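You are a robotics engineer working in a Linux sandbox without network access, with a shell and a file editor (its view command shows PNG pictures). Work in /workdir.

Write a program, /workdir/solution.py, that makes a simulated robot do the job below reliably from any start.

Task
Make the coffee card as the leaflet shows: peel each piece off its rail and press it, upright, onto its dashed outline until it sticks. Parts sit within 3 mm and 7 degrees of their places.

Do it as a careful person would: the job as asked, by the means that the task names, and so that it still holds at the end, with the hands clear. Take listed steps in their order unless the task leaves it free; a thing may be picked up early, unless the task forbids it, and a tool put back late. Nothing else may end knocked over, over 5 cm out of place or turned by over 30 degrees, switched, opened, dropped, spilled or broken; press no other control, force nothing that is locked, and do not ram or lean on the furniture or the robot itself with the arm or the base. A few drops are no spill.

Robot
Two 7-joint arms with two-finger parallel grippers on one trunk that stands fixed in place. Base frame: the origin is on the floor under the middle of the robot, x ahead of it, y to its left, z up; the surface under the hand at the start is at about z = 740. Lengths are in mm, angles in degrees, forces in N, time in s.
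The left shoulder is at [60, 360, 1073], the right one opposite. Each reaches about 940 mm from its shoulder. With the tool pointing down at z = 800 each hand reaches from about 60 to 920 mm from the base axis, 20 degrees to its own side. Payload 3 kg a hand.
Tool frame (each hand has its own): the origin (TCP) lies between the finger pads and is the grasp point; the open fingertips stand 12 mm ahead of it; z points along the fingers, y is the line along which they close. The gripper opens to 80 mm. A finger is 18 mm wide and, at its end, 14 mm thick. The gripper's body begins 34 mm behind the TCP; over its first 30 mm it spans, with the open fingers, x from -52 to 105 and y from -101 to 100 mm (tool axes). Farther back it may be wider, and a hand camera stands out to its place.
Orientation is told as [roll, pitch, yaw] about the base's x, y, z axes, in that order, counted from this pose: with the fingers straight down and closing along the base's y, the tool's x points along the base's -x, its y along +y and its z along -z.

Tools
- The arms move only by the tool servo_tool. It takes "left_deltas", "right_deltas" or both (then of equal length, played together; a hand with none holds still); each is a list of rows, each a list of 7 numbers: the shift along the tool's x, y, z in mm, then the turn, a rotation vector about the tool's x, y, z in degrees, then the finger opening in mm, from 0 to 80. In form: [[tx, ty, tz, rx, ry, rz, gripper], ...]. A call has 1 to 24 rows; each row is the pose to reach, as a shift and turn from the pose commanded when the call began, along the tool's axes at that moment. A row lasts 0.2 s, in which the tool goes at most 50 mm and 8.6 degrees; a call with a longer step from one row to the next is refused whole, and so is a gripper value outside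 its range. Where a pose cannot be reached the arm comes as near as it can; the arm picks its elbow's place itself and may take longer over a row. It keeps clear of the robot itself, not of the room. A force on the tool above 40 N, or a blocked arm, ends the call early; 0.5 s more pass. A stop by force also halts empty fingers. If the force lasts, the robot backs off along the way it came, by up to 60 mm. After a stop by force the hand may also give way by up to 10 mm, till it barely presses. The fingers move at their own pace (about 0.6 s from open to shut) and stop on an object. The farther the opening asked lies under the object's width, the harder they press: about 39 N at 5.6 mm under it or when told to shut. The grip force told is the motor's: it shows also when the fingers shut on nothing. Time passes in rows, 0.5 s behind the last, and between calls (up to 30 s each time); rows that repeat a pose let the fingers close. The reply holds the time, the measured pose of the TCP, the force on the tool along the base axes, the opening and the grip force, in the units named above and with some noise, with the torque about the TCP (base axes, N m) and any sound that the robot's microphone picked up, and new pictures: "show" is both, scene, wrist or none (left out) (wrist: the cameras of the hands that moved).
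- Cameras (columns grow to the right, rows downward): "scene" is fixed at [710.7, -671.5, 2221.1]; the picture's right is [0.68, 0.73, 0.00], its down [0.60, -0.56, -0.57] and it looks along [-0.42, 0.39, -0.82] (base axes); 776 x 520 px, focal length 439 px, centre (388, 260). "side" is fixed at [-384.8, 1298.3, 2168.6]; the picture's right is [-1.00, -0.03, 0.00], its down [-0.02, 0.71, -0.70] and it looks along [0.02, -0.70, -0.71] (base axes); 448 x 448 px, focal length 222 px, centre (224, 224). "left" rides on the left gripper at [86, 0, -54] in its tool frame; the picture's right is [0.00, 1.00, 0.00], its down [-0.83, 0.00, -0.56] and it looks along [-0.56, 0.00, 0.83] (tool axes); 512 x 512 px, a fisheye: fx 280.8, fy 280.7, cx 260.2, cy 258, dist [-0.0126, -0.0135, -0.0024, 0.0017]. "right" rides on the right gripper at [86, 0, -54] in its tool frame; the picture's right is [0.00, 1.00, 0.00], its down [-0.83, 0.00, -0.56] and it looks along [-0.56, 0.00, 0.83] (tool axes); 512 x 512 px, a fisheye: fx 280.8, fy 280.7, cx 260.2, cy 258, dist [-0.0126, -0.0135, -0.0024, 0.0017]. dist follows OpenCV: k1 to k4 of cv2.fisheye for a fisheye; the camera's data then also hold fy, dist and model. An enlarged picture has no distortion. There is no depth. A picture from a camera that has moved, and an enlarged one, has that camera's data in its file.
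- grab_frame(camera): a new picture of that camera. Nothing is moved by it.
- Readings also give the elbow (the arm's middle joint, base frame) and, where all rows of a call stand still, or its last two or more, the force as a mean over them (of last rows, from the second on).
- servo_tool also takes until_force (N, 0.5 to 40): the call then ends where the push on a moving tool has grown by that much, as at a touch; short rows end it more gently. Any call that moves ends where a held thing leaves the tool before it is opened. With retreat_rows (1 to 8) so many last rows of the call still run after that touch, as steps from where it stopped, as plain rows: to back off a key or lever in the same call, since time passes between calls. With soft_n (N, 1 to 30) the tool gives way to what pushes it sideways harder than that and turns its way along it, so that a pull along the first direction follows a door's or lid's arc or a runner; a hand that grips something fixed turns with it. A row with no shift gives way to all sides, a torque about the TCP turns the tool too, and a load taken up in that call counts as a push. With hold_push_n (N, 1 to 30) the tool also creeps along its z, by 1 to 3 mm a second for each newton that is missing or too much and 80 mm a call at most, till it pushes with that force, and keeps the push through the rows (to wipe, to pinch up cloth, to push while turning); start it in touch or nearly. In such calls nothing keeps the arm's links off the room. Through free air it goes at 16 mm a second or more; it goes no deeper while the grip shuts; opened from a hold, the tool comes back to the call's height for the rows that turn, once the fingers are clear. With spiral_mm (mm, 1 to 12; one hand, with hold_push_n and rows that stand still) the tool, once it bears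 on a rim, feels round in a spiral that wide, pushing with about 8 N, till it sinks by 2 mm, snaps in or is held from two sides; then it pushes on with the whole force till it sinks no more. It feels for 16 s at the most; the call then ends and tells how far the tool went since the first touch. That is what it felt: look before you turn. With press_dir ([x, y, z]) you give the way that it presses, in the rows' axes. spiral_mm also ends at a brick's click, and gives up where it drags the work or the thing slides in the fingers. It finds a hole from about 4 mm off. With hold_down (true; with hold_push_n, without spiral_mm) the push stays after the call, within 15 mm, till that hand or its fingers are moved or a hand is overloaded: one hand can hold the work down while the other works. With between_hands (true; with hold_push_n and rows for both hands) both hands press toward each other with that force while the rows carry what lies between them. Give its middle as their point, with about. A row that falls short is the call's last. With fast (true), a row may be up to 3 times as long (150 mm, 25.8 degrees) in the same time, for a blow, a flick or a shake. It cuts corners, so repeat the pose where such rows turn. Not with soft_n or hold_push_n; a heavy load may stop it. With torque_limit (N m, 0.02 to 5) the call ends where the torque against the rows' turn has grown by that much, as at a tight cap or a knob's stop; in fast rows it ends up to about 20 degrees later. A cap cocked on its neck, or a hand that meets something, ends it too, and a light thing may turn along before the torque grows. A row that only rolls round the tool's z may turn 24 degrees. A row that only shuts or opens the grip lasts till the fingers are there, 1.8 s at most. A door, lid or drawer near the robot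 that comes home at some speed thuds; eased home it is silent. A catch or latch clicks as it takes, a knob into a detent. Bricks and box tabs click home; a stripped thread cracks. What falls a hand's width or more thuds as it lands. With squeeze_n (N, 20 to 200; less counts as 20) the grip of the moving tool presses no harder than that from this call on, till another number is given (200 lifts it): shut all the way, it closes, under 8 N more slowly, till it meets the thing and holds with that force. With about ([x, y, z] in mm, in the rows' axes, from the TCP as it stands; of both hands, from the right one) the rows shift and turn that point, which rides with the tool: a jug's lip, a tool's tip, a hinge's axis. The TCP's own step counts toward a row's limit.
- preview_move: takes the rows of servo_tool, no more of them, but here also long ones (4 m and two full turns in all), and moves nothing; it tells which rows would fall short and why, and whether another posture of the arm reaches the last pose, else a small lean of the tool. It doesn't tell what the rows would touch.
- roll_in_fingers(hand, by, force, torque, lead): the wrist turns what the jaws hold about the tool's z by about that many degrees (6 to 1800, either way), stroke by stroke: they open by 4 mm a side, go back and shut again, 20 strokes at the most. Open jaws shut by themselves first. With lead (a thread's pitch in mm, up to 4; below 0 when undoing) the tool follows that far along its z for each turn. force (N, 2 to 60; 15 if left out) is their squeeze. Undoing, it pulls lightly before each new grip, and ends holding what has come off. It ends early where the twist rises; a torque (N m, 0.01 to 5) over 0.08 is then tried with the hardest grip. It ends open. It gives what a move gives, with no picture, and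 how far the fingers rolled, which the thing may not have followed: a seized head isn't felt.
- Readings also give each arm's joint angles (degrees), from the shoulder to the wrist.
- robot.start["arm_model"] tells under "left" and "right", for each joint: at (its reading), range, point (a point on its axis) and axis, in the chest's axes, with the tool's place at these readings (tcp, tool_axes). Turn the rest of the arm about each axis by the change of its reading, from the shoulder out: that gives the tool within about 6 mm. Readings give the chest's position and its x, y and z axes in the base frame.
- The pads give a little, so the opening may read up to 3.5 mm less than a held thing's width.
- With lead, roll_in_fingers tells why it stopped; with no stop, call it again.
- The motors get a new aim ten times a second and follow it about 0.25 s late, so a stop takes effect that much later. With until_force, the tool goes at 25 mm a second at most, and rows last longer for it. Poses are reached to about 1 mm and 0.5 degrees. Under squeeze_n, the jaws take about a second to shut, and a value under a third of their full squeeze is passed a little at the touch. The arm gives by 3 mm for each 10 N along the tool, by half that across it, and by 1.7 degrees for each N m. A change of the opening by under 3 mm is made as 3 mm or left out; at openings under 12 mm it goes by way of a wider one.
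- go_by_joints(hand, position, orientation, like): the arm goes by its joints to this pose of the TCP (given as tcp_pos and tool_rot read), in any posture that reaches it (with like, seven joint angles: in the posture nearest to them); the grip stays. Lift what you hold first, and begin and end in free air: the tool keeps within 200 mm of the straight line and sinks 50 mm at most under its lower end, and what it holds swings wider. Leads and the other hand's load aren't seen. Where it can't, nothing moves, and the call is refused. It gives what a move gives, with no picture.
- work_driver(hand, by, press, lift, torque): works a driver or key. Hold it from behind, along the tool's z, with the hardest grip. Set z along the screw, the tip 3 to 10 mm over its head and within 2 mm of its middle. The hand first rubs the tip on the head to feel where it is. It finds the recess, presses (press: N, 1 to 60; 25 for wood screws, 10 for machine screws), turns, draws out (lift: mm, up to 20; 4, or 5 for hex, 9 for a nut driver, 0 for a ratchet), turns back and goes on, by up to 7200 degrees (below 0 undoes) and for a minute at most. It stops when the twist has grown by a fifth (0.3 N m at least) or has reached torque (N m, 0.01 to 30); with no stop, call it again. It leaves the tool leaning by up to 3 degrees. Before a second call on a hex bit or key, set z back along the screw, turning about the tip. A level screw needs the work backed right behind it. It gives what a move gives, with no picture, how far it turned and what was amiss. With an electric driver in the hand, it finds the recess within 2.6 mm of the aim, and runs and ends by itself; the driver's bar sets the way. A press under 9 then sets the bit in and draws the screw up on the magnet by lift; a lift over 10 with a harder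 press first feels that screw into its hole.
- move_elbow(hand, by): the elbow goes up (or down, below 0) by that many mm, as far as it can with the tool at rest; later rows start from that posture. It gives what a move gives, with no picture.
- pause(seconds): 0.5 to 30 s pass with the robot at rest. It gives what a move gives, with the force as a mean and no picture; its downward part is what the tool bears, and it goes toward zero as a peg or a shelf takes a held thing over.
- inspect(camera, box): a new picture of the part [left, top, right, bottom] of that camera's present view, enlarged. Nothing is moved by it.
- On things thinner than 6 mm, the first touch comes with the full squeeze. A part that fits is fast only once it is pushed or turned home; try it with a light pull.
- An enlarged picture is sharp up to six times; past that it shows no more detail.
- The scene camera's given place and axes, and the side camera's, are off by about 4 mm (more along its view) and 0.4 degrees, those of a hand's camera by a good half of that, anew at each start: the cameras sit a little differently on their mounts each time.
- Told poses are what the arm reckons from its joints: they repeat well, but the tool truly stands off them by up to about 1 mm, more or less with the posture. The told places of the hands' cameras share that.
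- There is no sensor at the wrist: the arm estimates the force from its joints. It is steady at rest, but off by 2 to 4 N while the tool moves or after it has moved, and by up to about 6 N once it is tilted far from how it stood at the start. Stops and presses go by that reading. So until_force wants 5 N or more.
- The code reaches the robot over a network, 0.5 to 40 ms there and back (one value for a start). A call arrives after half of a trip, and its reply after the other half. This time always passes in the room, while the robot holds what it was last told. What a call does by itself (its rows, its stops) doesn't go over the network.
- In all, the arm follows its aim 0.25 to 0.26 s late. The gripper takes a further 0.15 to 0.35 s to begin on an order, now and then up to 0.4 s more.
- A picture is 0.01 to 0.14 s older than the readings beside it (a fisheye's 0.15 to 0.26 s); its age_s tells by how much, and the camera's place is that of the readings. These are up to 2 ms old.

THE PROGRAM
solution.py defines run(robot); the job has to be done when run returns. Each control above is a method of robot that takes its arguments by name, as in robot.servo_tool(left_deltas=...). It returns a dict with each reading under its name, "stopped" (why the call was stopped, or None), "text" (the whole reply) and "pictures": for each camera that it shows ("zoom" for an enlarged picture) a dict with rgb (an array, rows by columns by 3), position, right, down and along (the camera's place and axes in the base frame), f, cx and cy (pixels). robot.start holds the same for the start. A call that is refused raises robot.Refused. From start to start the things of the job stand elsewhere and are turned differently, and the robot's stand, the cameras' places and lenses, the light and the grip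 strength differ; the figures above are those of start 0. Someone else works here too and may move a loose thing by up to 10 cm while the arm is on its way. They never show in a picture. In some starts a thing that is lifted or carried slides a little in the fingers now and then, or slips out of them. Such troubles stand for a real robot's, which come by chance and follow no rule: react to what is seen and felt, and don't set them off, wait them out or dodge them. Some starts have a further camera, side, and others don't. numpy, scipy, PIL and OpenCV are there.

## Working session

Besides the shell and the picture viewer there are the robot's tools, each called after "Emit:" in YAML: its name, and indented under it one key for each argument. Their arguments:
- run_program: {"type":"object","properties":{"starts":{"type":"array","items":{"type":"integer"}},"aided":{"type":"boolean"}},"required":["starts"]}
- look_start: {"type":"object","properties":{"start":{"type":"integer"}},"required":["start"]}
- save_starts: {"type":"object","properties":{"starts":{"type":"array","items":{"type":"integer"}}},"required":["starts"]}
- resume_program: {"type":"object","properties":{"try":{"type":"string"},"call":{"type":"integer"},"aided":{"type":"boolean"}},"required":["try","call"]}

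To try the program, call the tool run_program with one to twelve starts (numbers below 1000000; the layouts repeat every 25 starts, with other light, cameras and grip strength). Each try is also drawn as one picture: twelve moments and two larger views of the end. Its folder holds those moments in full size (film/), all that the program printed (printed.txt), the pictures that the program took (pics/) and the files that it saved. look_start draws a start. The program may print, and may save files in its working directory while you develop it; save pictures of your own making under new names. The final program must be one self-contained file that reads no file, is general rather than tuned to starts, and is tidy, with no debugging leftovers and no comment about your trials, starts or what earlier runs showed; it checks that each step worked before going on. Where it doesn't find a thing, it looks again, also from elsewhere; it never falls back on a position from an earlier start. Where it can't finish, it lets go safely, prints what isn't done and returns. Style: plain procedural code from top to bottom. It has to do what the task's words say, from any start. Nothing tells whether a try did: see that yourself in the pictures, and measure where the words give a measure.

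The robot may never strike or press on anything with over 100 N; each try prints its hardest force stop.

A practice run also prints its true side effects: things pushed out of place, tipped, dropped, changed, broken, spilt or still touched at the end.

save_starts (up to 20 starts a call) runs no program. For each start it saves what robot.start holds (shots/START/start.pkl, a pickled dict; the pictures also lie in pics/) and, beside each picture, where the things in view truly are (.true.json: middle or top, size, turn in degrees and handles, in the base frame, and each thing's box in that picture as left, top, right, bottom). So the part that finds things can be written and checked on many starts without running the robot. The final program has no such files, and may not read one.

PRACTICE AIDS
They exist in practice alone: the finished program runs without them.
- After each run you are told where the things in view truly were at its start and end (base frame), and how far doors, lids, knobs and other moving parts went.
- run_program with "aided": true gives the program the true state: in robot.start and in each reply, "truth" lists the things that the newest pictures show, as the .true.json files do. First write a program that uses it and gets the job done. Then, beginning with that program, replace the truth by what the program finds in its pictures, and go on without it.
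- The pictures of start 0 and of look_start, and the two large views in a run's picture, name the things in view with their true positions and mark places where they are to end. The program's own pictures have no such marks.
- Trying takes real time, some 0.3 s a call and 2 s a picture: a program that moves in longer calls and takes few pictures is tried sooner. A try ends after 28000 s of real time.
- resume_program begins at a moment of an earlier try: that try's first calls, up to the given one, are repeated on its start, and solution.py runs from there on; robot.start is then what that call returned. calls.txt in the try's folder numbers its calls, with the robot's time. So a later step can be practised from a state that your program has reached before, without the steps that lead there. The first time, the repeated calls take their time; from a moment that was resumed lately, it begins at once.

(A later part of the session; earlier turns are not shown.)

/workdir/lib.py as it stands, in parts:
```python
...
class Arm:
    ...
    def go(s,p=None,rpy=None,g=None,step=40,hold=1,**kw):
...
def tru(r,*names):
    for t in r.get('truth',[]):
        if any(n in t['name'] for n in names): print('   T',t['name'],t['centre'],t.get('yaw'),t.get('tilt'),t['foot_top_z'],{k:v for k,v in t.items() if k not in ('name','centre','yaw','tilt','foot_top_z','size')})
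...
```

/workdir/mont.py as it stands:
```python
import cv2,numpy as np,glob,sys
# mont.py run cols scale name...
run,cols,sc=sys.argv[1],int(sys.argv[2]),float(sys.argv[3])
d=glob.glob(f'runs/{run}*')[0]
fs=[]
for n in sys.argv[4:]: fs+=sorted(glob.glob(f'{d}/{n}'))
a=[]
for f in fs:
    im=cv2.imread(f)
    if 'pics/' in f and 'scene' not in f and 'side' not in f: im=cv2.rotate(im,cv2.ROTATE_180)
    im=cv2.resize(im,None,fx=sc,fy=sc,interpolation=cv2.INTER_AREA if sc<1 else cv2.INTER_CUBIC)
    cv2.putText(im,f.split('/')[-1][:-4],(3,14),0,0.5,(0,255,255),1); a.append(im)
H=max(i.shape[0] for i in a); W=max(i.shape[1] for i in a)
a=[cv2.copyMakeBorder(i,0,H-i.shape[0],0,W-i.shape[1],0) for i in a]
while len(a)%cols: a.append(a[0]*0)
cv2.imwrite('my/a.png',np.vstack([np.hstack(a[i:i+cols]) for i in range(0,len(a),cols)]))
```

```bash
cd /workdir; grep -E "^left go|^   T|^---" runs/007_start0/printed.txt | sed 's/stopped in row.*got/STOP/; s/left go //; s/None//' | head -82 | cut -c1-170
```

```text
[585. 285. 830.] -> [585.2, 284.5, 830.2] [-0.2, 0.1, -90.0] F [-0.3, 1.2, 0.7] gap 65.7 0.1  t 3.1
[585.  285.  771.4] -> [585.0, 284.5, 771.8] [-0.2, 0.1, -89.9] F [-1.0, 0.4, 1.1] gap 65.7 0.1  t 4.3
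[585.  285.  771.4] -> [584.9, 284.5, 771.8] [-0.2, 0.1, -89.9] F [-1.1, 0.4, 1.2] gap 55.1 18.3  t 7.0
[585.  285.  781.4] -> [585.1, 284.8, 781.3] [-0.2, 0.1, -89.9] F [-0.5, 1.3, 0.8] gap 55.1 18.2  t 8.6
[651.3  60.  782. ] -> [651.1, 59.0, 781.9] [-0.2, 0.1, -89.9] F [-0.5, 0.5, -1.8] gap 55.1 18.8  t 10.7
[651.3  60.  768. ] -> [650.4, 59.7, 768.3] [-0.2, 0.1, -89.9] F [-0.9, 0.1, 0.0] gap 55.1 18.2  t 11.6
[651.3  60.  765.2] -> [650.7, 59.7, 765.1] [-0.2, 0.1, -89.9] F [-2.0, 0.8, -0.3] gap 55.1 18.5  t 12.9
[651.3  60.  765.2] -> [650.6, 59.7, 765.1] [-0.2, 0.1, -89.9] F [-2.2, 0.7, -0.2] gap 64.0 0.2  t 14.9
   T white lower panel [651.0, 60.0, 753.0] -90.0 0 [752.0, 754.0] {}
--- test none
[651.3  60.  772.8] -> [650.6, 59.8, 773.0] [-0.2, 0.1, -89.9] F [-0.9, 0.9, -0.3] gap 64.0 0.0  t 16.4
[651.3  60.  764.8] -> [651.0, 59.2, 765.0] [-0.1, 0.1, -89.9] F [-1.5, 0.6, 0.6] gap 64.0 0.0  t 17.6
[651.3  60.  764.8] -> [651.3, 59.5, 766.1] [0.0, 0.0, -89.9] F [1.2, 0.3, 0.2] gap 35.7 0.4 stopped in row 1 (left hand): the held thing left the tool; the commanded pos
[651.3  59.5 767.1] -> [651.7, 59.2, 767.0] [0.0, 0.1, -89.9] F [0.2, -0.2, -0.9] gap 5.3 0.2  t 20.3
[651.3  59.5 768.1] -> [651.7, 59.2, 768.0] [0.0, 0.1, -89.9] F [-0.3, 0.3, -0.6] gap 0.0 12.6  t 21.4
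[651.3  59.5 769.1] -> [651.5, 59.3, 768.9] [0.0, 0.1, -89.9] F [-0.3, -0.3, -0.8] gap 0.0 12.3  t 22.6
   T white lower panel [651.0, 60.0, 753.0] -90.0 0 [752.0, 754.0] {}
[651.3  60.  764.8] -> [652.5, 59.9, 766.3] [0.0, 0.0, -89.9] F [0.0, -0.5, 2.1] gap 0.0 12.3  t 24.0
[651.3  60.  764.8] -> [651.8, 59.9, 766.0] [0.0, 0.0, -89.9] F [0.5, 0.2, 1.9] gap 63.6 0.0  t 26.1
[651.3  60.  772.8] -> [651.3, 59.7, 772.7] [0.1, 0.0, -89.9] F [-0.5, -0.3, 0.0] gap 63.8 0.0  t 27.1
--- press 0.6 3
[651.3  60.  772.5] -> [651.2, 59.8, 772.6] [0.1, 0.0, -89.9] F [-0.6, -0.5, 0.1] gap 0.0 29.3  t 31.8
[651.3  60.  765.9] -> [651.4, 59.9, 766.4] [0.1, 0.0, -89.9] F [-0.4, -0.8, -0.2] gap 0.0 30.0  t 33.7
[651.3  60.  772.5] -> [651.3, 60.0, 772.2] [0.0, 0.0, -89.9] F [-1.2, 0.5, 1.4] gap 0.0 29.5  t 34.7
--- test 0.6
[651.3  60.  772.8] -> [651.4, 60.0, 772.5] [0.1, 0.0, -89.9] F [-0.9, -0.5, 0.8] gap 64.2 0.1  t 37.2
[651.3  60.  764.8] -> [651.7, 59.9, 766.0] [0.0, 0.0, -89.9] F [-0.6, 0.2, 4.7] gap 64.2 0.1  t 38.3
[651.3  60.  764.8] -> [651.9, 59.7, 766.1] [0.1, 0.1, -89.9] F [-0.8, 0.3, 4.6] gap 0.0 20.1  t 43.3
[651.3  60.  765.8] -> [651.9, 59.8, 766.1] [0.1, 0.1, -89.9] F [0.7, -0.3, 1.6] gap 0.0 19.8  t 44.4
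[651.3  60.  766.8] -> [651.7, 59.8, 767.1] [0.1, 0.1, -89.9] F [0.3, 0.3, 0.6] gap 0.0 19.9  t 45.5
[651.3  60.  767.8] -> [651.7, 60.0, 768.1] [0.1, 0.1, -89.9] F [0.0, 0.1, -0.1] gap 0.0 20.3  t 46.7
   T white lower panel [644.0, 60.0, 753.0] -90.0 0 [752.0, 754.0] {}
[651.3  60.  764.8] -> [651.7, 59.9, 766.1] [0.1, 0.1, -89.9] F [-0.4, 0.2, 2.3] gap 0.0 20.1  t 47.9
[651.3  60.  764.8] -> [651.6, 60.2, 766.0] [0.0, 0.0, -89.9] F [1.2, 0.3, 2.7] gap 63.6 0.2  t 50.0
[651.3  60.  772.8] -> [651.3, 60.0, 772.3] [0.1, 0.0, -89.9] F [-0.1, -0.7, -0.3] gap 63.8 0.1  t 51.0
--- press 1.2 3
[651.3  60.  772.5] -> [651.3, 60.0, 772.3] [0.1, 0.0, -89.9] F [0.1, -0.6, -0.2] gap 0.0 28.3  t 55.9
[651.3  60.  765.3] -> [651.1, 59.8, 766.3] [0.1, 0.0, -89.9] F [-0.4, 0.4, 3.6] gap 0.0 28.6  t 57.8
[651.3  60.  772.5] -> [651.3, 60.0, 772.3] [0.1, 0.1, -89.9] F [-1.0, 0.6, 0.1] gap 0.0 28.9  t 58.8
--- test 1.2
[651.3  60.  772.8] -> [651.0, 60.0, 773.0] [0.1, 0.1, -89.9] F [-0.5, 0.2, 0.1] gap 64.4 0.0  t 61.1
[651.3  60.  764.8] -> [651.2, 60.0, 766.1] [0.0, 0.0, -89.9] F [-1.9, 0.4, 4.0] gap 64.4 0.2  t 62.2
[651.3  60.  764.8] -> [652.1, 60.1, 766.2] [0.0, 0.1, -89.9] F [0.1, 0.1, 4.8] gap 0.0 18.3  t 67.4
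[651.3  60.  765.8] -> [652.0, 60.1, 766.2] [0.0, 0.1, -89.9] F [0.9, -0.3, 1.7] gap 0.0 18.5  t 68.5
[651.3  60.  766.8] -> [651.9, 60.2, 767.1] [0.0, 0.1, -89.9] F [-0.4, 0.6, 0.7] gap 0.0 18.8  t 69.7
[651.3  60.  767.8] -> [651.9, 60.3, 768.3] [0.0, 0.1, -89.9] F [-0.5, 0.4, 1.0] gap 0.0 18.6  t 70.8
   T white lower panel [644.0, 60.0, 753.0] -90.0 0 [752.0, 754.0] {}
[651.3  60.  764.8] -> [652.2, 60.2, 766.2] [0.1, 0.1, -89.9] F [-1.3, 0.2, 3.6] gap 0.0 18.6  t 72.0
[651.3  60.  764.8] -> [651.9, 60.4, 766.1] [0.0, 0.1, -89.9] F [0.2, -0.1, 3.0] gap 64.2 0.0  t 74.1
[651.3  60.  772.8] -> [651.2, 59.9, 772.8] [0.1, 0.1, -89.9] F [-0.8, 0.2, 0.4] gap 64.4 0.1  t 75.1
--- press 2 3
[651.3  60.  772.5] -> [651.2, 60.2, 772.6] [0.0, 0.1, -89.9] F [-0.7, 0.2, 0.4] gap 0.0 30.8  t 80.0
[651.3  60.  764.5] -> [651.7, 60.0, 766.3] [0.1, 0.1, -89.9] F [-1.5, 0.9, 4.9] gap 0.0 29.9  t 81.9
[651.3  60.  772.5] -> [651.3, 60.4, 772.9] [0.0, 0.1, -89.8] F [-0.3, 1.5, 1.2] gap 0.0 30.6  t 82.9
--- test 2
[651.3  60.  772.8] -> [651.7, 59.8, 772.9] [0.0, 0.1, -89.8] F [-0.3, 0.8, 1.2] gap 63.6 0.1  t 85.0
[651.3  60.  764.8] -> [652.0, 59.8, 766.3] [0.0, 0.1, -89.9] F [1.6, 0.3, 2.0] gap 63.6 0.1  t 86.2
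[651.3  60.  764.8] -> [652.0, 60.3, 766.4] [0.1, -0.1, -89.9] F [-0.9, 0.4, 3.6] gap 0.0 21.0  t 91.3
[651.3  60.  765.8] -> [651.9, 60.3, 766.4] [0.1, 0.0, -89.9] F [0.0, 0.2, 0.8] gap 0.0 20.6  t 92.4
[651.3  60.  766.8] -> [651.7, 60.5, 767.3] [0.1, 0.0, -89.9] F [-0.8, 0.3, -0.2] gap 0.0 20.7  t 93.6
[651.3  60.  767.8] -> [651.7, 60.5, 768.3] [0.1, -0.1, -89.9] F [-0.5, 0.8, 0.6] gap 0.0 21.2  t 94.7
   T white lower panel [645.0, 60.0, 753.0] -90.0 0 [752.0, 754.0] {}
[651.3  60.  764.8] -> [651.9, 60.4, 766.4] [0.1, -0.1, -89.9] F [-0.6, 0.5, 3.8] gap 0.0 21.1  t 95.9
[651.3  60.  764.8] -> [652.4, 60.2, 766.4] [0.1, -0.1, -89.8] F [1.6, 1.2, 4.3] gap 63.6 0.1  t 98.2
[651.3  60.  772.8] -> [651.0, 59.9, 772.7] [0.1, -0.1, -89.9] F [-1.2, 1.9, -0.8] gap 64.0 0.0  t 99.2
--- press 3 5
[651.3  60.  772.5] -> [651.1, 60.0, 772.7] [0.1, -0.1, -89.9] F [-1.3, 1.8, -0.9] gap 0.0 20.3  t 104.1
[651.3  60.  763.5] -> [651.5, 60.2, 766.2] [0.1, 0.0, -89.9] F [-1.6, 1.6, 5.6] gap 0.0 20.4  t 106.6
[651.3  60.  772.5] -> [651.1, 60.2, 772.3] [0.1, -0.1, -89.9] F [0.2, -0.9, 0.6] gap 0.0 20.5  t 107.6
--- test 3
[651.3  60.  772.8] -> [651.1, 60.2, 772.3] [0.1, -0.1, -89.9] F [0.1, -0.7, 0.9] gap 64.0 0.1  t 109.9
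[651.3  60.  764.8] -> [652.1, 59.8, 766.1] [0.0, 0.0, -89.9] F [-0.4, 0.7, 2.1] gap 64.2 0.1  t 111.0
[651.3  60.  764.8] -> [652.0, 59.7, 766.5] [0.0, 0.5, -89.9] F [0.8, 0.2, 1.6] gap 42.6 0.0 stopped in row 1 (left hand): the force on the tool passed its limit at 40 N 
[652.   59.7 767.5] -> [651.7, 59.8, 767.0] [-0.1, 0.5, -89.9] F [0.4, 0.0, 0.9] gap 22.6 0.1  t 114.0
[652.   59.7 768.5] -> [652.0, 60.0, 768.0] [-0.1, 0.5, -89.9] F [-0.7, 0.3, 0.8] gap 0.0 0.1  t 115.1
[652.   59.7 769.5] -> [651.2, 59.2, 769.0] [-0.1, 0.5, -89.9] F [-0.8, 0.3, 0.7] gap 0.0 0.1  t 116.2
   T white lower panel [645.0, 60.0, 753.0] -90.0 0 [752.0, 754.0] {}
[651.3  60.  764.8] -> [650.9, 59.5, 766.3] [-0.1, 0.5, -89.9] F [-2.6, 1.8, 5.2] gap 0.0 0.1  t 117.6
[651.3  60.  764.8] -> [650.8, 59.5, 766.5] [-0.1, 0.5, -89.9] F [-0.6, 1.5, 1.1] gap 64.2 0.0  t 120.0
[651.3  60.  772.8] -> [650.6, 59.8, 772.8] [-0.1, 0.5, -89.9] F [-0.2, 1.6, 0.7] gap 64.2 0.1  t 120.9
--- press 5 8
[651.3  60.  772.5] -> [650.5, 59.8, 772.2] [-0.1, 0.5, -89.9] F [-0.6, 0.8, 0.5] gap 0.0 29.8  t 125.7
```

```bash
cd /workdir; sed -i "s/print(h,'go',np.round(p,1),'->'.*/if VERB[0]: print(h[0],np.round(p,1).tolist(),'->',s.r[h+'_tcp_pos'],s.r[h+'_tool_rot'],'F',s.r[h+'_ft_force'],'gap',s.r[h+'_finger_gap'],s.r[h+'_grip_force'],(s.r['stopped'] or '')[28:60])/; s/^R0 = /VERB=[1]\nR0 = /" lib.py
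cat > body.py <<'EOF'
def push_test(A,p,w,name,sgn,label):
    VERB[0]=0
    p=np.array(p,float)
    A.go(p+[0,0,8],g=w+10,hold=4)
    A.go(p,step=4)
    VERB[0]=1
    print('--- test',label)
    A.go(p+[sgn*6.5,0,0],step=1.5,hold=2)
    r=A.robot.grab_frame(camera=A.hand); tru(r,name,'brown')
    VERB[0]=0
    A.go(p,step=3)
    A.go(p+[0,0,8])
def press(A,p,depth,rows):
    print('--- press',depth,rows)
    VERB[0]=0
    A.go(np.array(p)+[0,0,6],g=0,hold=8)
    VERB[0]=1
    A.go(np.array(p)-[0,0,depth],step=2,hold=rows)
    print([l for l in A.r['text'].split('\n') if 'sound' in l or 'heard' in l or 'click' in l])
    VERB[0]=0
    A.go(np.array(p)+[0,0,6])
def run(robot):
    L=Arm(robot,'left'); Rr=Arm(robot,'right')
    L.go([585,285,830],[0,0,-90],g=66,squeeze_n=20)
    L.go([585,285,770.3])
    r=L.go(g=0,hold=6)
    L.go(L.p+[0,0,10],step=3)
    L.go([651.3,60,782])
    L.go([651.3,60,768])
    L.go([651.3,60,764.8],step=1)
    r=L.go(g=64,hold=4,show='wrist'); tru(r,'white')
    P=[651,60,764.2]
    push_test(L,P,56,'white',1,'none')
    sg=-1
    for d,rows in ((0.6,3),(1.5,3),(2.5,3),(4,5),(6,8),(9,12)):
        press(L,[651,60,766.5],d,rows)
        push_test(L,P,56,'white',sg,d); sg=-sg
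    L.go(L.p+[0,0,60])
EOF
cat lib.py body.py > solution.py
```

```text
(no output)
```

Emit:
run_program:
  starts: [0]
  aided: true

```text
start 0: the program ran to its end; ended at 121 s after 69 calls; force stops 0; side effects: none; picture: runs/008_start0/film.png
truly, at the start (base frame, mm): tan ribbed panel middle [680.0, 285.0, 760.0], turned -90.0 degrees; white lower panel middle [585.0, 285.0, 760.0], turned -90.0 degrees; red cup cutout middle [595.0, -165.0, 761.0], turned -90.0 degrees; steam cutout middle [680.0, -166.0, 761.0], turned -90.0 degrees; teal cup cutout middle [595.0, -220.0, 761.0], turned -90.0 degrees; steam cutout middle [680.0, -221.0, 761.0], turned -90.0 degrees; yellow cup cutout middle [595.0, -110.0, 761.0], turned -90.0 degrees; steam cutout middle [680.0, -111.0, 761.0], turned -90.0 degrees; oval coffee label middle [770.0, 330.0, 761.0], turned -90.0 degrees; pink greeting banner middle [770.0, 240.0, 761.0], turned -90.0 degrees; large brown card middle [680.0, 60.0, 751.0], turned -90.0 degrees; green project board middle [680.0, 60.0, 749.0], turned -90.0 degrees
truly, at the end (base frame, mm): tan ribbed panel middle [680.0, 285.0, 760.0], turned -90.0 degrees; white lower panel middle [651.0, 60.0, 753.0], turned -90.0 degrees; red cup cutout middle [595.0, -165.0, 761.0], turned -90.0 degrees; steam cutout middle [680.0, -166.0, 761.0], turned -90.0 degrees; teal cup cutout middle [595.0, -220.0, 761.0], turned -90.0 degrees; steam cutout middle [680.0, -221.0, 761.0], turned -90.0 degrees; yellow cup cutout middle [595.0, -110.0, 761.0], turned -90.0 degrees; steam cutout middle [680.0, -111.0, 761.0], turned -90.0 degrees; oval coffee label middle [770.0, 330.0, 761.0], turned -90.0 degrees; pink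 greeting banner middle [770.0, 240.0, 761.0], turned -90.0 degrees; large brown card middle [679.0, 60.0, 751.0], turned -90.0 degrees; green project board middle [680.0, 60.0, 749.0], turned -90.0 degrees; coffee card leaflet middle [971.0, 118.0, 873.0], turned -91.0 degrees
 [651.0, 60.0, 753.0] -90.0 0 [752.0, 754.0] {}
--- test none
l [657.5, 60.0, 764.2] -> [657.3, 60.0, 764.5] [-0.1, 0.1, -89.9] F [-0.2, 0.4, -0.4] gap 67.1 0.1 
   T white lower panel [652.0, 60.0, 753.0] -90.0 0 [752.0, 754.0] {}
   T large brown card [680.0, 60.0, 751.0] -90.0 0 [751.0, 752.0] {}
--- press 0.6 3
l [651.0, 60.0, 765.9] -> [650.9, 59.8, 766.3] [-0.2, 0.1, -89.9] F [-0.3, -0.3, 1.1] gap 0.0 29.9 
[]
--- test 0.6
l [644.5, 60.0, 764.2] -> [645.4, 60.0, 764.6] [0.3, -0.2, -89.9] F [3.5, -0.5, 1.4] gap 66.7 1.8 
   T white lower panel [651.0, 60.0, 753.0] -90.0 0 [752.0, 754.0] {}
   T large brown card [679.0, 60.0, 752.0] -90.0 0 [751.0, 753.0] {}
--- press 1.5 3
l [651.0, 60.0, 765.0] -> [651.0, 59.9, 766.1] [-0.1, 0.1, -89.9] F [0.0, 1.0, 2.8] gap 0.0 3.5 
[]
--- test 1.5
l [657.5, 60.0, 764.2] -> [656.8, 60.0, 764.3] [0.0, -0.1, -89.9] F [-1.2, 1.6, -0.1] gap 66.1 0.4 
   T white lower panel [652.0, 60.0, 753.0] -90.0 0 [752.0, 754.0] {}
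   T large brown card [680.0, 60.0, 751.0] -90.0 0 [751.0, 752.0] {}
--- press 2.5 3
l [651.0, 60.0, 764.0] -> [651.0, 59.8, 766.2] [0.1, -0.1, -89.9] F [-1.5, 1.3, 5.4] gap 0.0 0.1 
[]
--- test 2.5
l [644.5, 60.0, 764.2] -> [644.0, 59.7, 764.3] [0.0, 0.0, -89.9] F [1.1, 0.7, 0.7] gap 66.3 0.0 
   T white lower panel [649.0, 60.0, 753.0] -90.0 0 [752.0, 754.0] {}
   T large brown card [679.0, 60.0, 751.0] -90.0 0 [751.0, 752.0] {}
--- press 4 5
l [651.0, 60.0, 762.5] -> [651.0, 59.7, 766.2] [0.1, -0.1, -89.8] F [-3.1, 2.1, 7.3] gap 0.0 0.1 
[]
--- test 4
l [657.5, 60.0, 764.2] -> [657.4, 60.0, 764.3] [0.0, 0.0, -89.8] F [-1.1, 0.7, 1.5] gap 65.7 0.2 
   T white lower panel [652.0, 60.0, 753.0] -90.0 0 [752.0, 754.0] {}
   T large brown card [680.0, 60.0, 751.0] -90.0 0 [751.0, 752.0] {}
--- press 6 8
l [651.0, 60.0, 760.5] -> [650.7, 60.0, 766.3] [0.0, 0.0, -89.8] F [-6.6, 2.7, 13.2] gap 0.0 12.0 
[]
--- test 6
l [644.5, 60.0, 764.2] -> [645.9, 59.9, 765.0] [0.1, -0.1, -89.8] F [3.7, 1.3, -0.2] gap 66.3 2.6 
   T white lower panel [651.0, 59.0, 753.0] -90.0 0 [752.0, 754.0] {}
   T large brown card [679.0, 60.0, 752.0] -90.0 0 [751.0, 752.0] {}
--- press 9 12
l [651.0, 60.0, 757.5] -> [651.3, 59.4, 766.2] [0.1, -0.1, -89.8] F [-5.9, 1.7, 15.9] gap 0.0 11.3 
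[]
--- test 9
l [657.5, 60.0, 764.2] -> [656.7, 59.5, 764.5] [-0.1, 0.0, -89.8] F [-0.3, 1.3, 0.0] gap 66.1 0.1 
   T white lower panel [651.0, 60.0, 753.0] -90.0 0 [752.0, 754.0] {}
   T large brown card [679.0, 60.0, 751.0] -90.0 0 [751.0, 752.0] {}
```

```bash
cd /workdir; cat > body.py <<'EOF'
def lift_test(A,p,w,name,label):
    VERB[0]=0
    p=np.array(p,float)
    A.go(p+[0,0,8],g=w+7,hold=4)
    A.go(p-[0,0,0.3],step=4)
    print('--- test',label)
    A.go(g=w+2,hold=3)
    VERB[0]=1
    A.go(g=w-2,hold=4)
    A.go(p+[0,0,2.5],step=1,hold=2)
    r=A.robot.grab_frame(camera=A.hand); tru(r,name,'brown')
    VERB[0]=0
    A.go(p+[0,0,0.3],step=1)
    A.go(g=w+6,hold=3)
    A.go(p+[0,0,8])
def press(A,p,depth,rows):
    print('--- press',depth,rows)
    VERB[0]=0
    A.go(np.array(p)+[0,0,6],g=0,hold=8,squeeze_n=200)
    VERB[0]=1
    A.go(np.array(p)-[0,0,depth],step=2,hold=rows)
    VERB[0]=0
    A.go(np.array(p)+[0,0,6])
def run(robot):
    L=Arm(robot,'left'); Rr=Arm(robot,'right')
    VERB[0]=0
    L.go([585,285,830],[0,0,-90],g=62)
    L.go([585,285,770.3])
    r=L.go(g=58,hold=3)
    r=L.go(g=54,hold=3)
    L.go(L.p+[0,0,10],step=3)
    L.go([651.3,60,782])
    L.go([651.3,60,768])
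    L.go([651.3,60,764.8],step=1)
    r=L.go(g=64,hold=4,show='wrist'); tru(r,'white')
    P=[651,60,764.2]
    lift_test(L,P,56,'white','none')
    for d,rows in ((0.6,3),(1.5,3),(2.5,3),(4,5),(6,8),(9,12)):
        press(L,[651,60,766.5],d,rows)
        lift_test(L,P,56,'white',d)
    L.go(L.p+[0,0,60])
EOF
cat lib.py body.py > solution.py
```

```text
(no output)
```

Emit:
run_program:
  starts: [0]
  aided: true

```text
start 0: the program ran to its end; ended at 145 s after 91 calls; force stops 0; side effects: none; picture: runs/009_start0/film.png
truly, at the start (base frame, mm): tan ribbed panel middle [680.0, 285.0, 760.0], turned -90.0 degrees; white lower panel middle [585.0, 285.0, 760.0], turned -90.0 degrees; red cup cutout middle [595.0, -165.0, 761.0], turned -90.0 degrees; steam cutout middle [680.0, -166.0, 761.0], turned -90.0 degrees; teal cup cutout middle [595.0, -220.0, 761.0], turned -90.0 degrees; steam cutout middle [680.0, -221.0, 761.0], turned -90.0 degrees; yellow cup cutout middle [595.0, -110.0, 761.0], turned -90.0 degrees; steam cutout middle [680.0, -111.0, 761.0], turned -90.0 degrees; oval coffee label middle [770.0, 330.0, 761.0], turned -90.0 degrees; pink greeting banner middle [770.0, 240.0, 761.0], turned -90.0 degrees; large brown card middle [680.0, 60.0, 751.0], turned -90.0 degrees; green project board middle [680.0, 60.0, 749.0], turned -90.0 degrees
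truly, at the end (base frame, mm): tan ribbed panel middle [680.0, 285.0, 760.0], turned -90.0 degrees; white lower panel middle [651.0, 61.0, 753.0], turned -90.0 degrees; red cup cutout middle [595.0, -165.0, 761.0], turned -90.0 degrees; steam cutout middle [680.0, -166.0, 761.0], turned -90.0 degrees; teal cup cutout middle [595.0, -220.0, 761.0], turned -90.0 degrees; steam cutout middle [680.0, -221.0, 761.0], turned -90.0 degrees; yellow cup cutout middle [595.0, -110.0, 761.0], turned -90.0 degrees; steam cutout middle [680.0, -111.0, 761.0], turned -90.0 degrees; oval coffee label middle [770.0, 330.0, 761.0], turned -90.0 degrees; pink greeting banner middle [770.0, 240.0, 761.0], turned -90.0 degrees; large brown card middle [680.0, 61.0, 751.0], turned -90.0 degrees; green project board middle [680.0, 60.0, 749.0], turned -90.0 degrees; coffee card leaflet middle [971.0, 118.0, 873.0], turned -91.0 degrees
 -89.9] F [0.7, 0.6, 1.6] gap 55.1 17.7 
   T white lower panel [651.0, 61.0, 755.0] -90.0 0 [754.0, 756.0] {}
   T large brown card [680.0, 60.0, 754.0] -90.0 0 [753.0, 754.0] {}
--- press 1.5 3
l [651.0, 60.0, 765.0] -> [650.5, 59.6, 766.2] [-0.1, 0.1, -89.9] F [-0.4, -0.8, 4.3] gap 0.0 29.6 
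--- test 1.5
l [651.0, 60.0, 763.9] -> [651.0, 59.5, 764.3] [-0.1, 0.1, -89.9] F [0.5, 1.6, 0.3] gap 55.1 17.7 
l [651.0, 60.0, 766.7] -> [651.1, 59.8, 766.9] [-0.1, 0.1, -89.9] F [-0.3, 1.3, 0.6] gap 55.1 17.8 
   T white lower panel [651.0, 61.0, 755.0] -90.0 0 [754.0, 756.0] {}
   T large brown card [680.0, 60.0, 751.0] -90.0 0 [751.0, 752.0] {}
--- press 2.5 3
l [651.0, 60.0, 764.0] -> [651.0, 59.8, 766.1] [0.0, 0.1, -89.9] F [-1.2, 1.0, 5.2] gap 0.0 30.3 
--- test 2.5
l [651.0, 60.0, 763.9] -> [651.2, 59.8, 764.3] [0.1, 0.1, -89.8] F [-0.6, -0.4, 0.5] gap 55.1 17.4 
l [651.0, 60.0, 766.7] -> [651.2, 59.8, 766.6] [0.1, 0.1, -89.8] F [-0.3, 0.9, 0.0] gap 55.1 17.2 
   T white lower panel [651.0, 61.0, 755.0] -90.0 0 [754.0, 756.0] {}
   T large brown card [681.0, 61.0, 751.0] -90.0 0 [751.0, 752.0] {}
--- press 4 5
l [651.0, 60.0, 762.5] -> [651.2, 59.8, 766.0] [0.1, 0.1, -89.8] F [-2.9, 1.6, 6.0] gap 0.0 30.5 
--- test 4
l [651.0, 60.0, 763.9] -> [650.9, 60.1, 764.3] [0.1, 0.1, -89.8] F [-0.1, 1.1, 1.0] gap 55.1 17.7 
l [651.0, 60.0, 766.7] -> [650.6, 60.0, 766.3] [0.0, 0.1, -89.8] F [-0.6, 0.9, 0.5] gap 55.1 17.8 
   T white lower panel [651.0, 61.0, 755.0] -90.0 0 [754.0, 756.0] {}
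   T large brown card [680.0, 61.0, 753.0] -90.0 0 [753.0, 754.0] {}
--- press 6 8
l [651.0, 60.0, 760.5] -> [651.5, 59.5, 766.0] [0.2, 0.0, -89.8] F [-2.8, 1.2, 10.4] gap 0.0 30.7 
--- test 6
l [651.0, 60.0, 763.9] -> [651.1, 59.9, 764.4] [0.1, 0.1, -90.0] F [-1.5, -0.3, 0.3] gap 55.1 18.1 
l [651.0, 60.0, 766.7] -> [651.0, 59.8, 766.6] [0.1, 0.1, -90.1] F [-0.8, -0.7, 0.3] gap 55.1 17.8 
   T white lower panel [651.0, 61.0, 755.0] -90.0 0 [754.0, 756.0] {}
   T large brown card [680.0, 61.0, 751.0] -90.0 0 [751.0, 752.0] {}
--- press 9 12
l [651.0, 60.0, 757.5] -> [651.1, 59.8, 766.1] [0.2, 0.1, -90.1] F [-8.1, 5.2, 17.3] gap 0.0 30.0 
--- test 9
l [651.0, 60.0, 763.9] -> [651.2, 60.2, 764.2] [0.0, 0.1, -90.1] F [-0.7, -0.2, 0.9] gap 55.1 17.5 
l [651.0, 60.0, 766.7] -> [650.9, 60.3, 767.1] [0.0, 0.1, -90.1] F [-1.1, -0.5, -1.2] gap 55.1 18.3 
   T white lower panel [651.0, 61.0, 755.0] -90.0 0 [754.0, 756.0] {}
   T large brown card [680.0, 61.0, 751.0] -90.0 0 [751.0, 752.0] {}
```

```bash
cd /workdir; head -12 runs/009_start0/printed.txt; ls runs/009_start0/pics | grep png | tr '\n' ' '; python3 mont.py 009 4 0.75 'pics/0[0-9][1-9]_left.png' 'pics/0[1-9]0_left.png'
```

```text
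   T white lower panel [651.0, 61.0, 753.0] -90.0 0 [752.0, 754.0] {}
--- test none
l [651.0, 60.0, 763.9] -> [650.6, 59.8, 764.4] [-0.2, 0.1, -89.9] F [-0.4, 0.8, -0.5] gap 55.1 18.0 
l [651.0, 60.0, 766.7] -> [650.6, 59.8, 766.8] [-0.2, 0.1, -89.9] F [-1.0, 0.2, -1.1] gap 55.1 17.9 
   T white lower panel [650.0, 61.0, 755.0] -90.0 0 [754.0, 756.0] {}
   T large brown card [680.0, 60.0, 751.0] -90.0 0 [751.0, 752.0] {}
--- press 0.6 3
l [651.0, 60.0, 765.9] -> [650.4, 59.7, 766.2] [-0.1, 0.1, -89.9] F [0.0, -0.8, 0.3] gap 0.0 29.7 
--- test 0.6
l [651.0, 60.0, 763.9] -> [650.9, 59.4, 764.5] [-0.1, 0.1, -89.9] F [-0.2, 1.3, 1.3] gap 55.1 18.0 
l [651.0, 60.0, 766.7] -> [650.9, 59.7, 766.8] [-0.1, 0.1, -89.9] F [0.7, 0.6, 1.6] gap 55.1 17.7 
   T white lower panel [651.0, 61.0, 755.0] -90.0 0 [754.0, 756.0] {}
000_left.png 000_right.png 000_scene.png 000_side.png 011_left.png 019_left.png 034_left.png 050_left.png 065_left.png 080_left.png 095_left.png 110_left.png 
```

View /workdir/my/a.png

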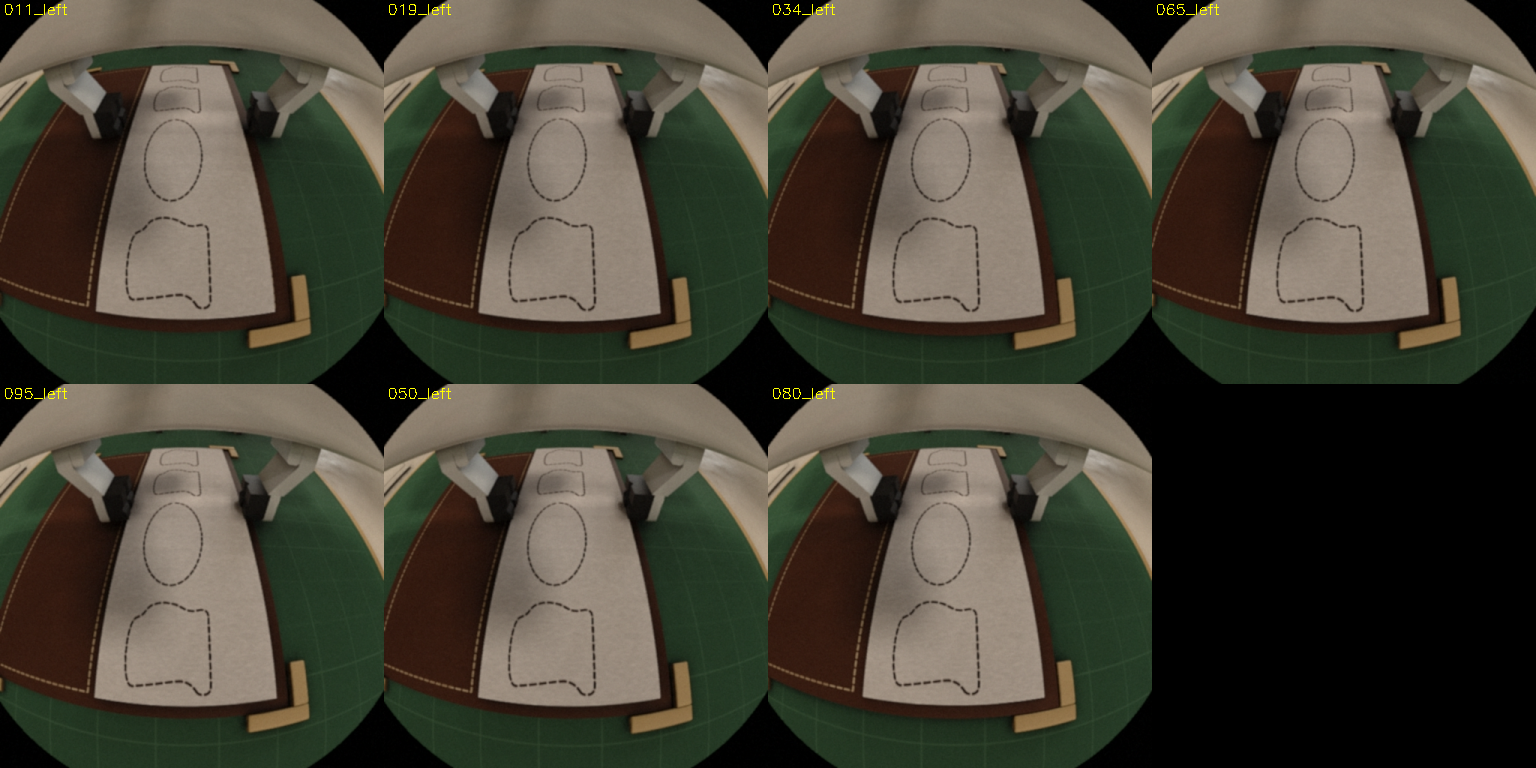

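```bash
cd /workdir; cat > body.py <<'EOF'
def shear(A,sgn,label):
    VERB[0]=0
    r=A.robot.grab_frame(camera=A.hand)
    c=[t for t in r['truth'] if 'white' in t['name']][0]['centre']
    y0=c[1]-sgn*(84+9+1.0)
    A.go([651,y0,775],g=0,hold=3)
    A.go([651,y0,765.0],step=3)
    out=[]
    for k in range(11):
        r=A.go(A.p+[0,sgn*0.4,0],hold=2)
        out.append((round(sgn*(r['left_tcp_pos'][1]-y0),1),round(-sgn*r['left_ft_force'][1],1)))
    print('--- shear',label,c,r['left_tcp_pos'][2],' '.join(f'{a}:{b}' for a,b in out))
    A.go([651,y0,765.0],step=2)
    A.go([651,y0,775])
    r=A.robot.grab_frame(camera=A.hand); tru(r,'white','brown')
def press(A,p,depth,rows):
    VERB[0]=0
    A.go(np.array(p)+[0,0,8],g=0,hold=2)
    VERB[0]=1
    A.go(np.array(p)-[0,0,depth],step=2,hold=rows)
    VERB[0]=0
    A.go(np.array(p)+[0,0,8],step=3)
def run(robot):
    L=Arm(robot,'left'); Rr=Arm(robot,'right')
    VERB[0]=0
    Rr.go([480,-330,1010])
    L.go([585,285,830],[0,0,-90],g=62)
    L.go([585,285,770.3])
    r=L.go(g=58,hold=3)
    r=L.go(g=54,hold=3)
    L.go(L.p+[0,0,10],step=3)
    L.go([651.3,58,782])
    L.go([651.3,58,768])
    L.go([651.3,58,764.8],step=1)
    r=L.go(g=64,hold=4,show='wrist'); tru(r,'white')
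    L.go([651.3,58,775])
    shear(L,1,'none')
    sg=-1
    for d,rows in ((0.6,3),(1.5,3),(3,3),(6,8),(12,16),(0.6,3),(12,16)):
        press(L,[651,60,766.5],d,rows)
        shear(L,sg,d); sg=-sg
    L.go(L.p+[0,0,60])
EOF
cat lib.py body.py > solution.py
```

```text
(no output)
```

Emit:
run_program:
  starts: [0]
  aided: true

```text
start 0: the program ran to its end; ended at 209 s after 169 calls; force stops 0; side effects: none; picture: runs/010_start0/film.png
truly, at the start (base frame, mm): tan ribbed panel middle [680.0, 285.0, 760.0], turned -90.0 degrees; white lower panel middle [585.0, 285.0, 760.0], turned -90.0 degrees; red cup cutout middle [595.0, -165.0, 761.0], turned -90.0 degrees; steam cutout middle [680.0, -166.0, 761.0], turned -90.0 degrees; teal cup cutout middle [595.0, -220.0, 761.0], turned -90.0 degrees; steam cutout middle [680.0, -221.0, 761.0], turned -90.0 degrees; yellow cup cutout middle [595.0, -110.0, 761.0], turned -90.0 degrees; steam cutout middle [680.0, -111.0, 761.0], turned -90.0 degrees; oval coffee label middle [770.0, 330.0, 761.0], turned -90.0 degrees; pink greeting banner middle [770.0, 240.0, 761.0], turned -90.0 degrees; large brown card middle [680.0, 60.0, 751.0], turned -90.0 degrees; green project board middle [680.0, 60.0, 749.0], turned -90.0 degrees
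truly, at the end (base frame, mm): tan ribbed panel middle [680.0, 285.0, 760.0], turned -90.0 degrees; white lower panel middle [652.0, 61.0, 753.0], turned -90.0 degrees; red cup cutout middle [595.0, -165.0, 761.0], turned -90.0 degrees; steam cutout middle [680.0, -166.0, 761.0], turned -90.0 degrees; teal cup cutout middle [595.0, -220.0, 761.0], turned -90.0 degrees; steam cutout middle [680.0, -221.0, 761.0], turned -90.0 degrees; yellow cup cutout middle [595.0, -110.0, 761.0], turned -90.0 degrees; steam cutout middle [680.0, -111.0, 761.0], turned -90.0 degrees; oval coffee label middle [770.0, 330.0, 761.0], turned -90.0 degrees; pink greeting banner middle [770.0, 240.0, 761.0], turned -90.0 degrees; green project board middle [680.0, 60.0, 749.0], turned -90.0 degrees; large brown card middle [680.0, 60.0, 751.0], turned -90.0 degrees; coffee card leaflet middle [971.0, 118.0, 873.0], turned -91.0 degrees
0 29.8 
--- shear 0.6 [651.0, 62.0, 753.0] 764.6 0.4:0.4 0.4:0.5 1.7:0.7 1.6:0.7 1.6:0.7 1.9:3.4 1.9:3.5 1.9:3.5 1.9:3.5 1.9:5.1 2.0:6.6
   T white lower panel [651.0, 61.0, 753.0] -90.0 0 [752.0, 754.0] {}
   T large brown card [680.0, 60.0, 751.0] -90.0 0 [751.0, 752.0] {}
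l [651.0, 60.0, 765.0] -> [650.5, 59.7, 766.2] [0.0, -0.1, -90.1] F [-1.5, 1.1, 5.0] gap 0.0 29.5 
--- shear 1.5 [651.0, 61.0, 753.0] 765.1 -0.3:0.1 1.1:-0.3 1.2:-0.2 1.1:-0.3 1.1:-0.2 2.6:-0.2 2.5:-0.0 2.5:-0.1 2.7:1.8 2.8:1.9 2.8:3.4
   T white lower panel [652.0, 62.0, 753.0] -90.0 0 [752.0, 754.0] {}
   T large brown card [680.0, 61.0, 751.0] -90.0 0 [751.0, 752.0] {}
l [651.0, 60.0, 763.5] -> [650.1, 59.7, 766.0] [0.1, -0.1, -90.1] F [-3.0, 1.2, 6.4] gap 0.0 29.4 
--- shear 3 [652.0, 62.0, 753.0] 764.8 0.2:0.2 1.4:0.7 1.4:0.8 1.7:1.2 1.8:2.1 1.8:3.2 1.9:3.1 1.9:4.4 1.9:4.4 2.0:6.8 2.0:6.7
   T white lower panel [652.0, 61.0, 753.0] -90.0 0 [752.0, 754.0] {}
   T large brown card [681.0, 60.0, 751.0] -90.0 0 [751.0, 752.0] {}
l [651.0, 60.0, 760.5] -> [650.7, 59.5, 766.0] [0.1, -0.1, -90.1] F [-6.0, 2.0, 12.0] gap 0.0 30.2 
--- shear 6 [652.0, 61.0, 753.0] 765.0 -0.4:-0.2 0.5:-0.2 1.2:-0.7 1.2:-0.7 1.8:-0.1 1.8:-0.2 2.6:-0.2 2.7:2.1 2.8:2.8 2.8:4.1 2.8:4.1
   T white lower panel [652.0, 62.0, 753.0] -90.0 0 [752.0, 754.0] {}
   T large brown card [681.0, 61.0, 751.0] -90.0 0 [751.0, 752.0] {}
l [651.0, 60.0, 754.5] -> [650.5, 59.3, 766.1] [0.1, -0.1, -90.1] F [-10.2, 6.0, 23.7] gap 0.0 29.7 
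--- shear 12 [652.0, 62.0, 753.0] 766.2 -0.0:0.6 1.3:1.2 1.3:1.2 1.3:1.1 2.4:1.5 2.4:1.6 2.7:2.5 2.8:2.4 3.5:2.9 3.6:2.6 3.6:2.5
   T white lower panel [651.0, 62.0, 753.0] -90.0 0 [752.0, 754.0] {}
   T large brown card [680.0, 61.0, 751.0] -90.0 0 [751.0, 752.0] {}
l [651.0, 60.0, 765.9] -> [651.0, 59.4, 766.2] [0.0, -0.1, -90.1] F [-0.1, -0.1, 0.5] gap 0.0 29.8 
--- shear 0.6 [651.0, 62.0, 753.0] 765.1 0.3:-0.7 0.7:-1.0 0.7:-0.9 0.7:-1.0 1.5:1.0 1.5:1.2 1.5:1.2 1.6:3.1 1.6:3.0 1.7:4.3 1.7:4.2
   T white lower panel [651.0, 62.0, 753.0] -90.0 0 [752.0, 754.0] {}
   T large brown card [680.0, 61.0, 751.0] -90.0 0 [751.0, 752.0] {}
l [651.0, 60.0, 754.5] -> [651.3, 59.8, 765.9] [0.1, -0.1, -90.1] F [-10.1, 5.3, 23.8] gap 0.0 29.3 
--- shear 12 [651.0, 62.0, 753.0] 764.8 -0.0:0.8 0.9:0.7 1.5:0.7 1.4:0.6 1.9:2.1 1.9:2.1 2.0:3.0 2.0:4.2 2.0:4.2 2.1:6.7 2.1:6.8
   T white lower panel [652.0, 61.0, 753.0] -90.0 0 [752.0, 754.0] {}
   T large brown card [680.0, 60.0, 751.0] -90.0 0 [751.0, 752.0] {}
```

```bash
cd /workdir; head -c 2200 runs/010*/printed.txt
```

```text
   T white lower panel [651.0, 58.0, 753.0] -90.0 0 [752.0, 754.0] {}
--- shear none [651.0, 58.0, 753.0] 764.9 -0.2:0.5 1.0:-0.1 1.0:0.1 1.0:-0.0 1.0:0.2 2.0:1.9 2.1:2.2 2.1:2.2 2.3:3.0 2.3:3.1 4.5:0.2
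   T white lower panel [651.0, 62.0, 753.0] -90.0 0 [752.0, 754.0] {}
   T large brown card [680.0, 61.0, 751.0] -90.0 0 [751.0, 752.0] {}
l [651.0, 60.0, 765.9] -> [650.7, 59.9, 766.4] [0.0, -0.1, -90.1] F [-0.4, 0.6, 0.5] gap 0.0 29.8 
--- shear 0.6 [651.0, 62.0, 753.0] 764.6 0.4:0.4 0.4:0.5 1.7:0.7 1.6:0.7 1.6:0.7 1.9:3.4 1.9:3.5 1.9:3.5 1.9:3.5 1.9:5.1 2.0:6.6
   T white lower panel [651.0, 61.0, 753.0] -90.0 0 [752.0, 754.0] {}
   T large brown card [680.0, 60.0, 751.0] -90.0 0 [751.0, 752.0] {}
l [651.0, 60.0, 765.0] -> [650.5, 59.7, 766.2] [0.0, -0.1, -90.1] F [-1.5, 1.1, 5.0] gap 0.0 29.5 
--- shear 1.5 [651.0, 61.0, 753.0] 765.1 -0.3:0.1 1.1:-0.3 1.2:-0.2 1.1:-0.3 1.1:-0.2 2.6:-0.2 2.5:-0.0 2.5:-0.1 2.7:1.8 2.8:1.9 2.8:3.4
   T white lower panel [652.0, 62.0, 753.0] -90.0 0 [752.0, 754.0] {}
   T large brown card [680.0, 61.0, 751.0] -90.0 0 [751.0, 752.0] {}
l [651.0, 60.0, 763.5] -> [650.1, 59.7, 766.0] [0.1, -0.1, -90.1] F [-3.0, 1.2, 6.4] gap 0.0 29.4 
--- shear 3 [652.0, 62.0, 753.0] 764.8 0.2:0.2 1.4:0.7 1.4:0.8 1.7:1.2 1.8:2.1 1.8:3.2 1.9:3.1 1.9:4.4 1.9:4.4 2.0:6.8 2.0:6.7
   T white lower panel [652.0, 61.0, 753.0] -90.0 0 [752.0, 754.0] {}
   T large brown card [681.0, 60.0, 751.0] -90.0 0 [751.0, 752.0] {}
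l [651.0, 60.0, 760.5] -> [650.7, 59.5, 766.0] [0.1, -0.1, -90.1] F [-6.0, 2.0, 12.0] gap 0.0 30.2 
--- shear 6 [652.0, 61.0, 753.0] 765.0 -0.4:-0.2 0.5:-0.2 1.2:-0.7 1.2:-0.7 1.8:-0.1 1.8:-0.2 2.6:-0.2 2.7:2.1 2.8:2.8 2.8:4.1 2.8:4.1
   T white lower panel [652.0, 62.0, 753.0] -90.0 0 [752.0, 754.0] {}
   T large brown card [681.0, 61.0, 751.0] -90.0 0 [751.0, 752.0] {}
l [651.0, 60.0, 754.5] -> [650.5, 59.3, 766.1] [0.1, -0.1, -90.1] F [-10.2, 6.0, 23.7] gap 0.0 29.7 
--- shear 12 [652.0, 62.0, 753.0] 766.2 -0.0:0.6 1.3:1.2 1.3:1.2 1.3:1.1 2.4:1.5 2.4:1.6 2.7:2.5 2.8:2.4 3.5:2.9 3.6:2.6 3.6:2.5
   T white lower panel [651.0, 62.0, 753.0] -90.0 0 [752.0, 754.0] {}
   T large brown card [680.0, 61.0, 751.0] -90.0 0 [751.0, 752.0] {}
l [651.0
```

```bash
cd /workdir; python3 - <<'EOF'
s=open('body.py').read()
s=s.replace("y0=c[1]-sgn*(84+9+1.0)","y0=c[1]-sgn*(84+9+2.0)").replace("765.0],step=3","764.7],step=3")
s=s.replace("""    for k in range(11):
        r=A.go(A.p+[0,sgn*0.4,0],hold=2)
""","""    A.go(A.p+[0,sgn*2.0,0],hold=2)
    for k in range(14):
        if len(out)>1 and out[-1][0]-out[-2][0]>0.7 and out[-1][1]<out[-2][1]-1: break
        if out and out[-1][0]>6: break
        r=A.go(A.p+[0,sgn*0.8,0],hold=2)
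""")
s=s.replace("((0.6,3),(1.5,3),(3,3),(6,8),(12,16),(0.6,3),(12,16))","((0.6,1),(1.5,3),(3,3),(6,8),(12,16))")
open('body.py','w').write(s)
EOF
cat lib.py body.py > solution.py
```

```text
(no output)
```

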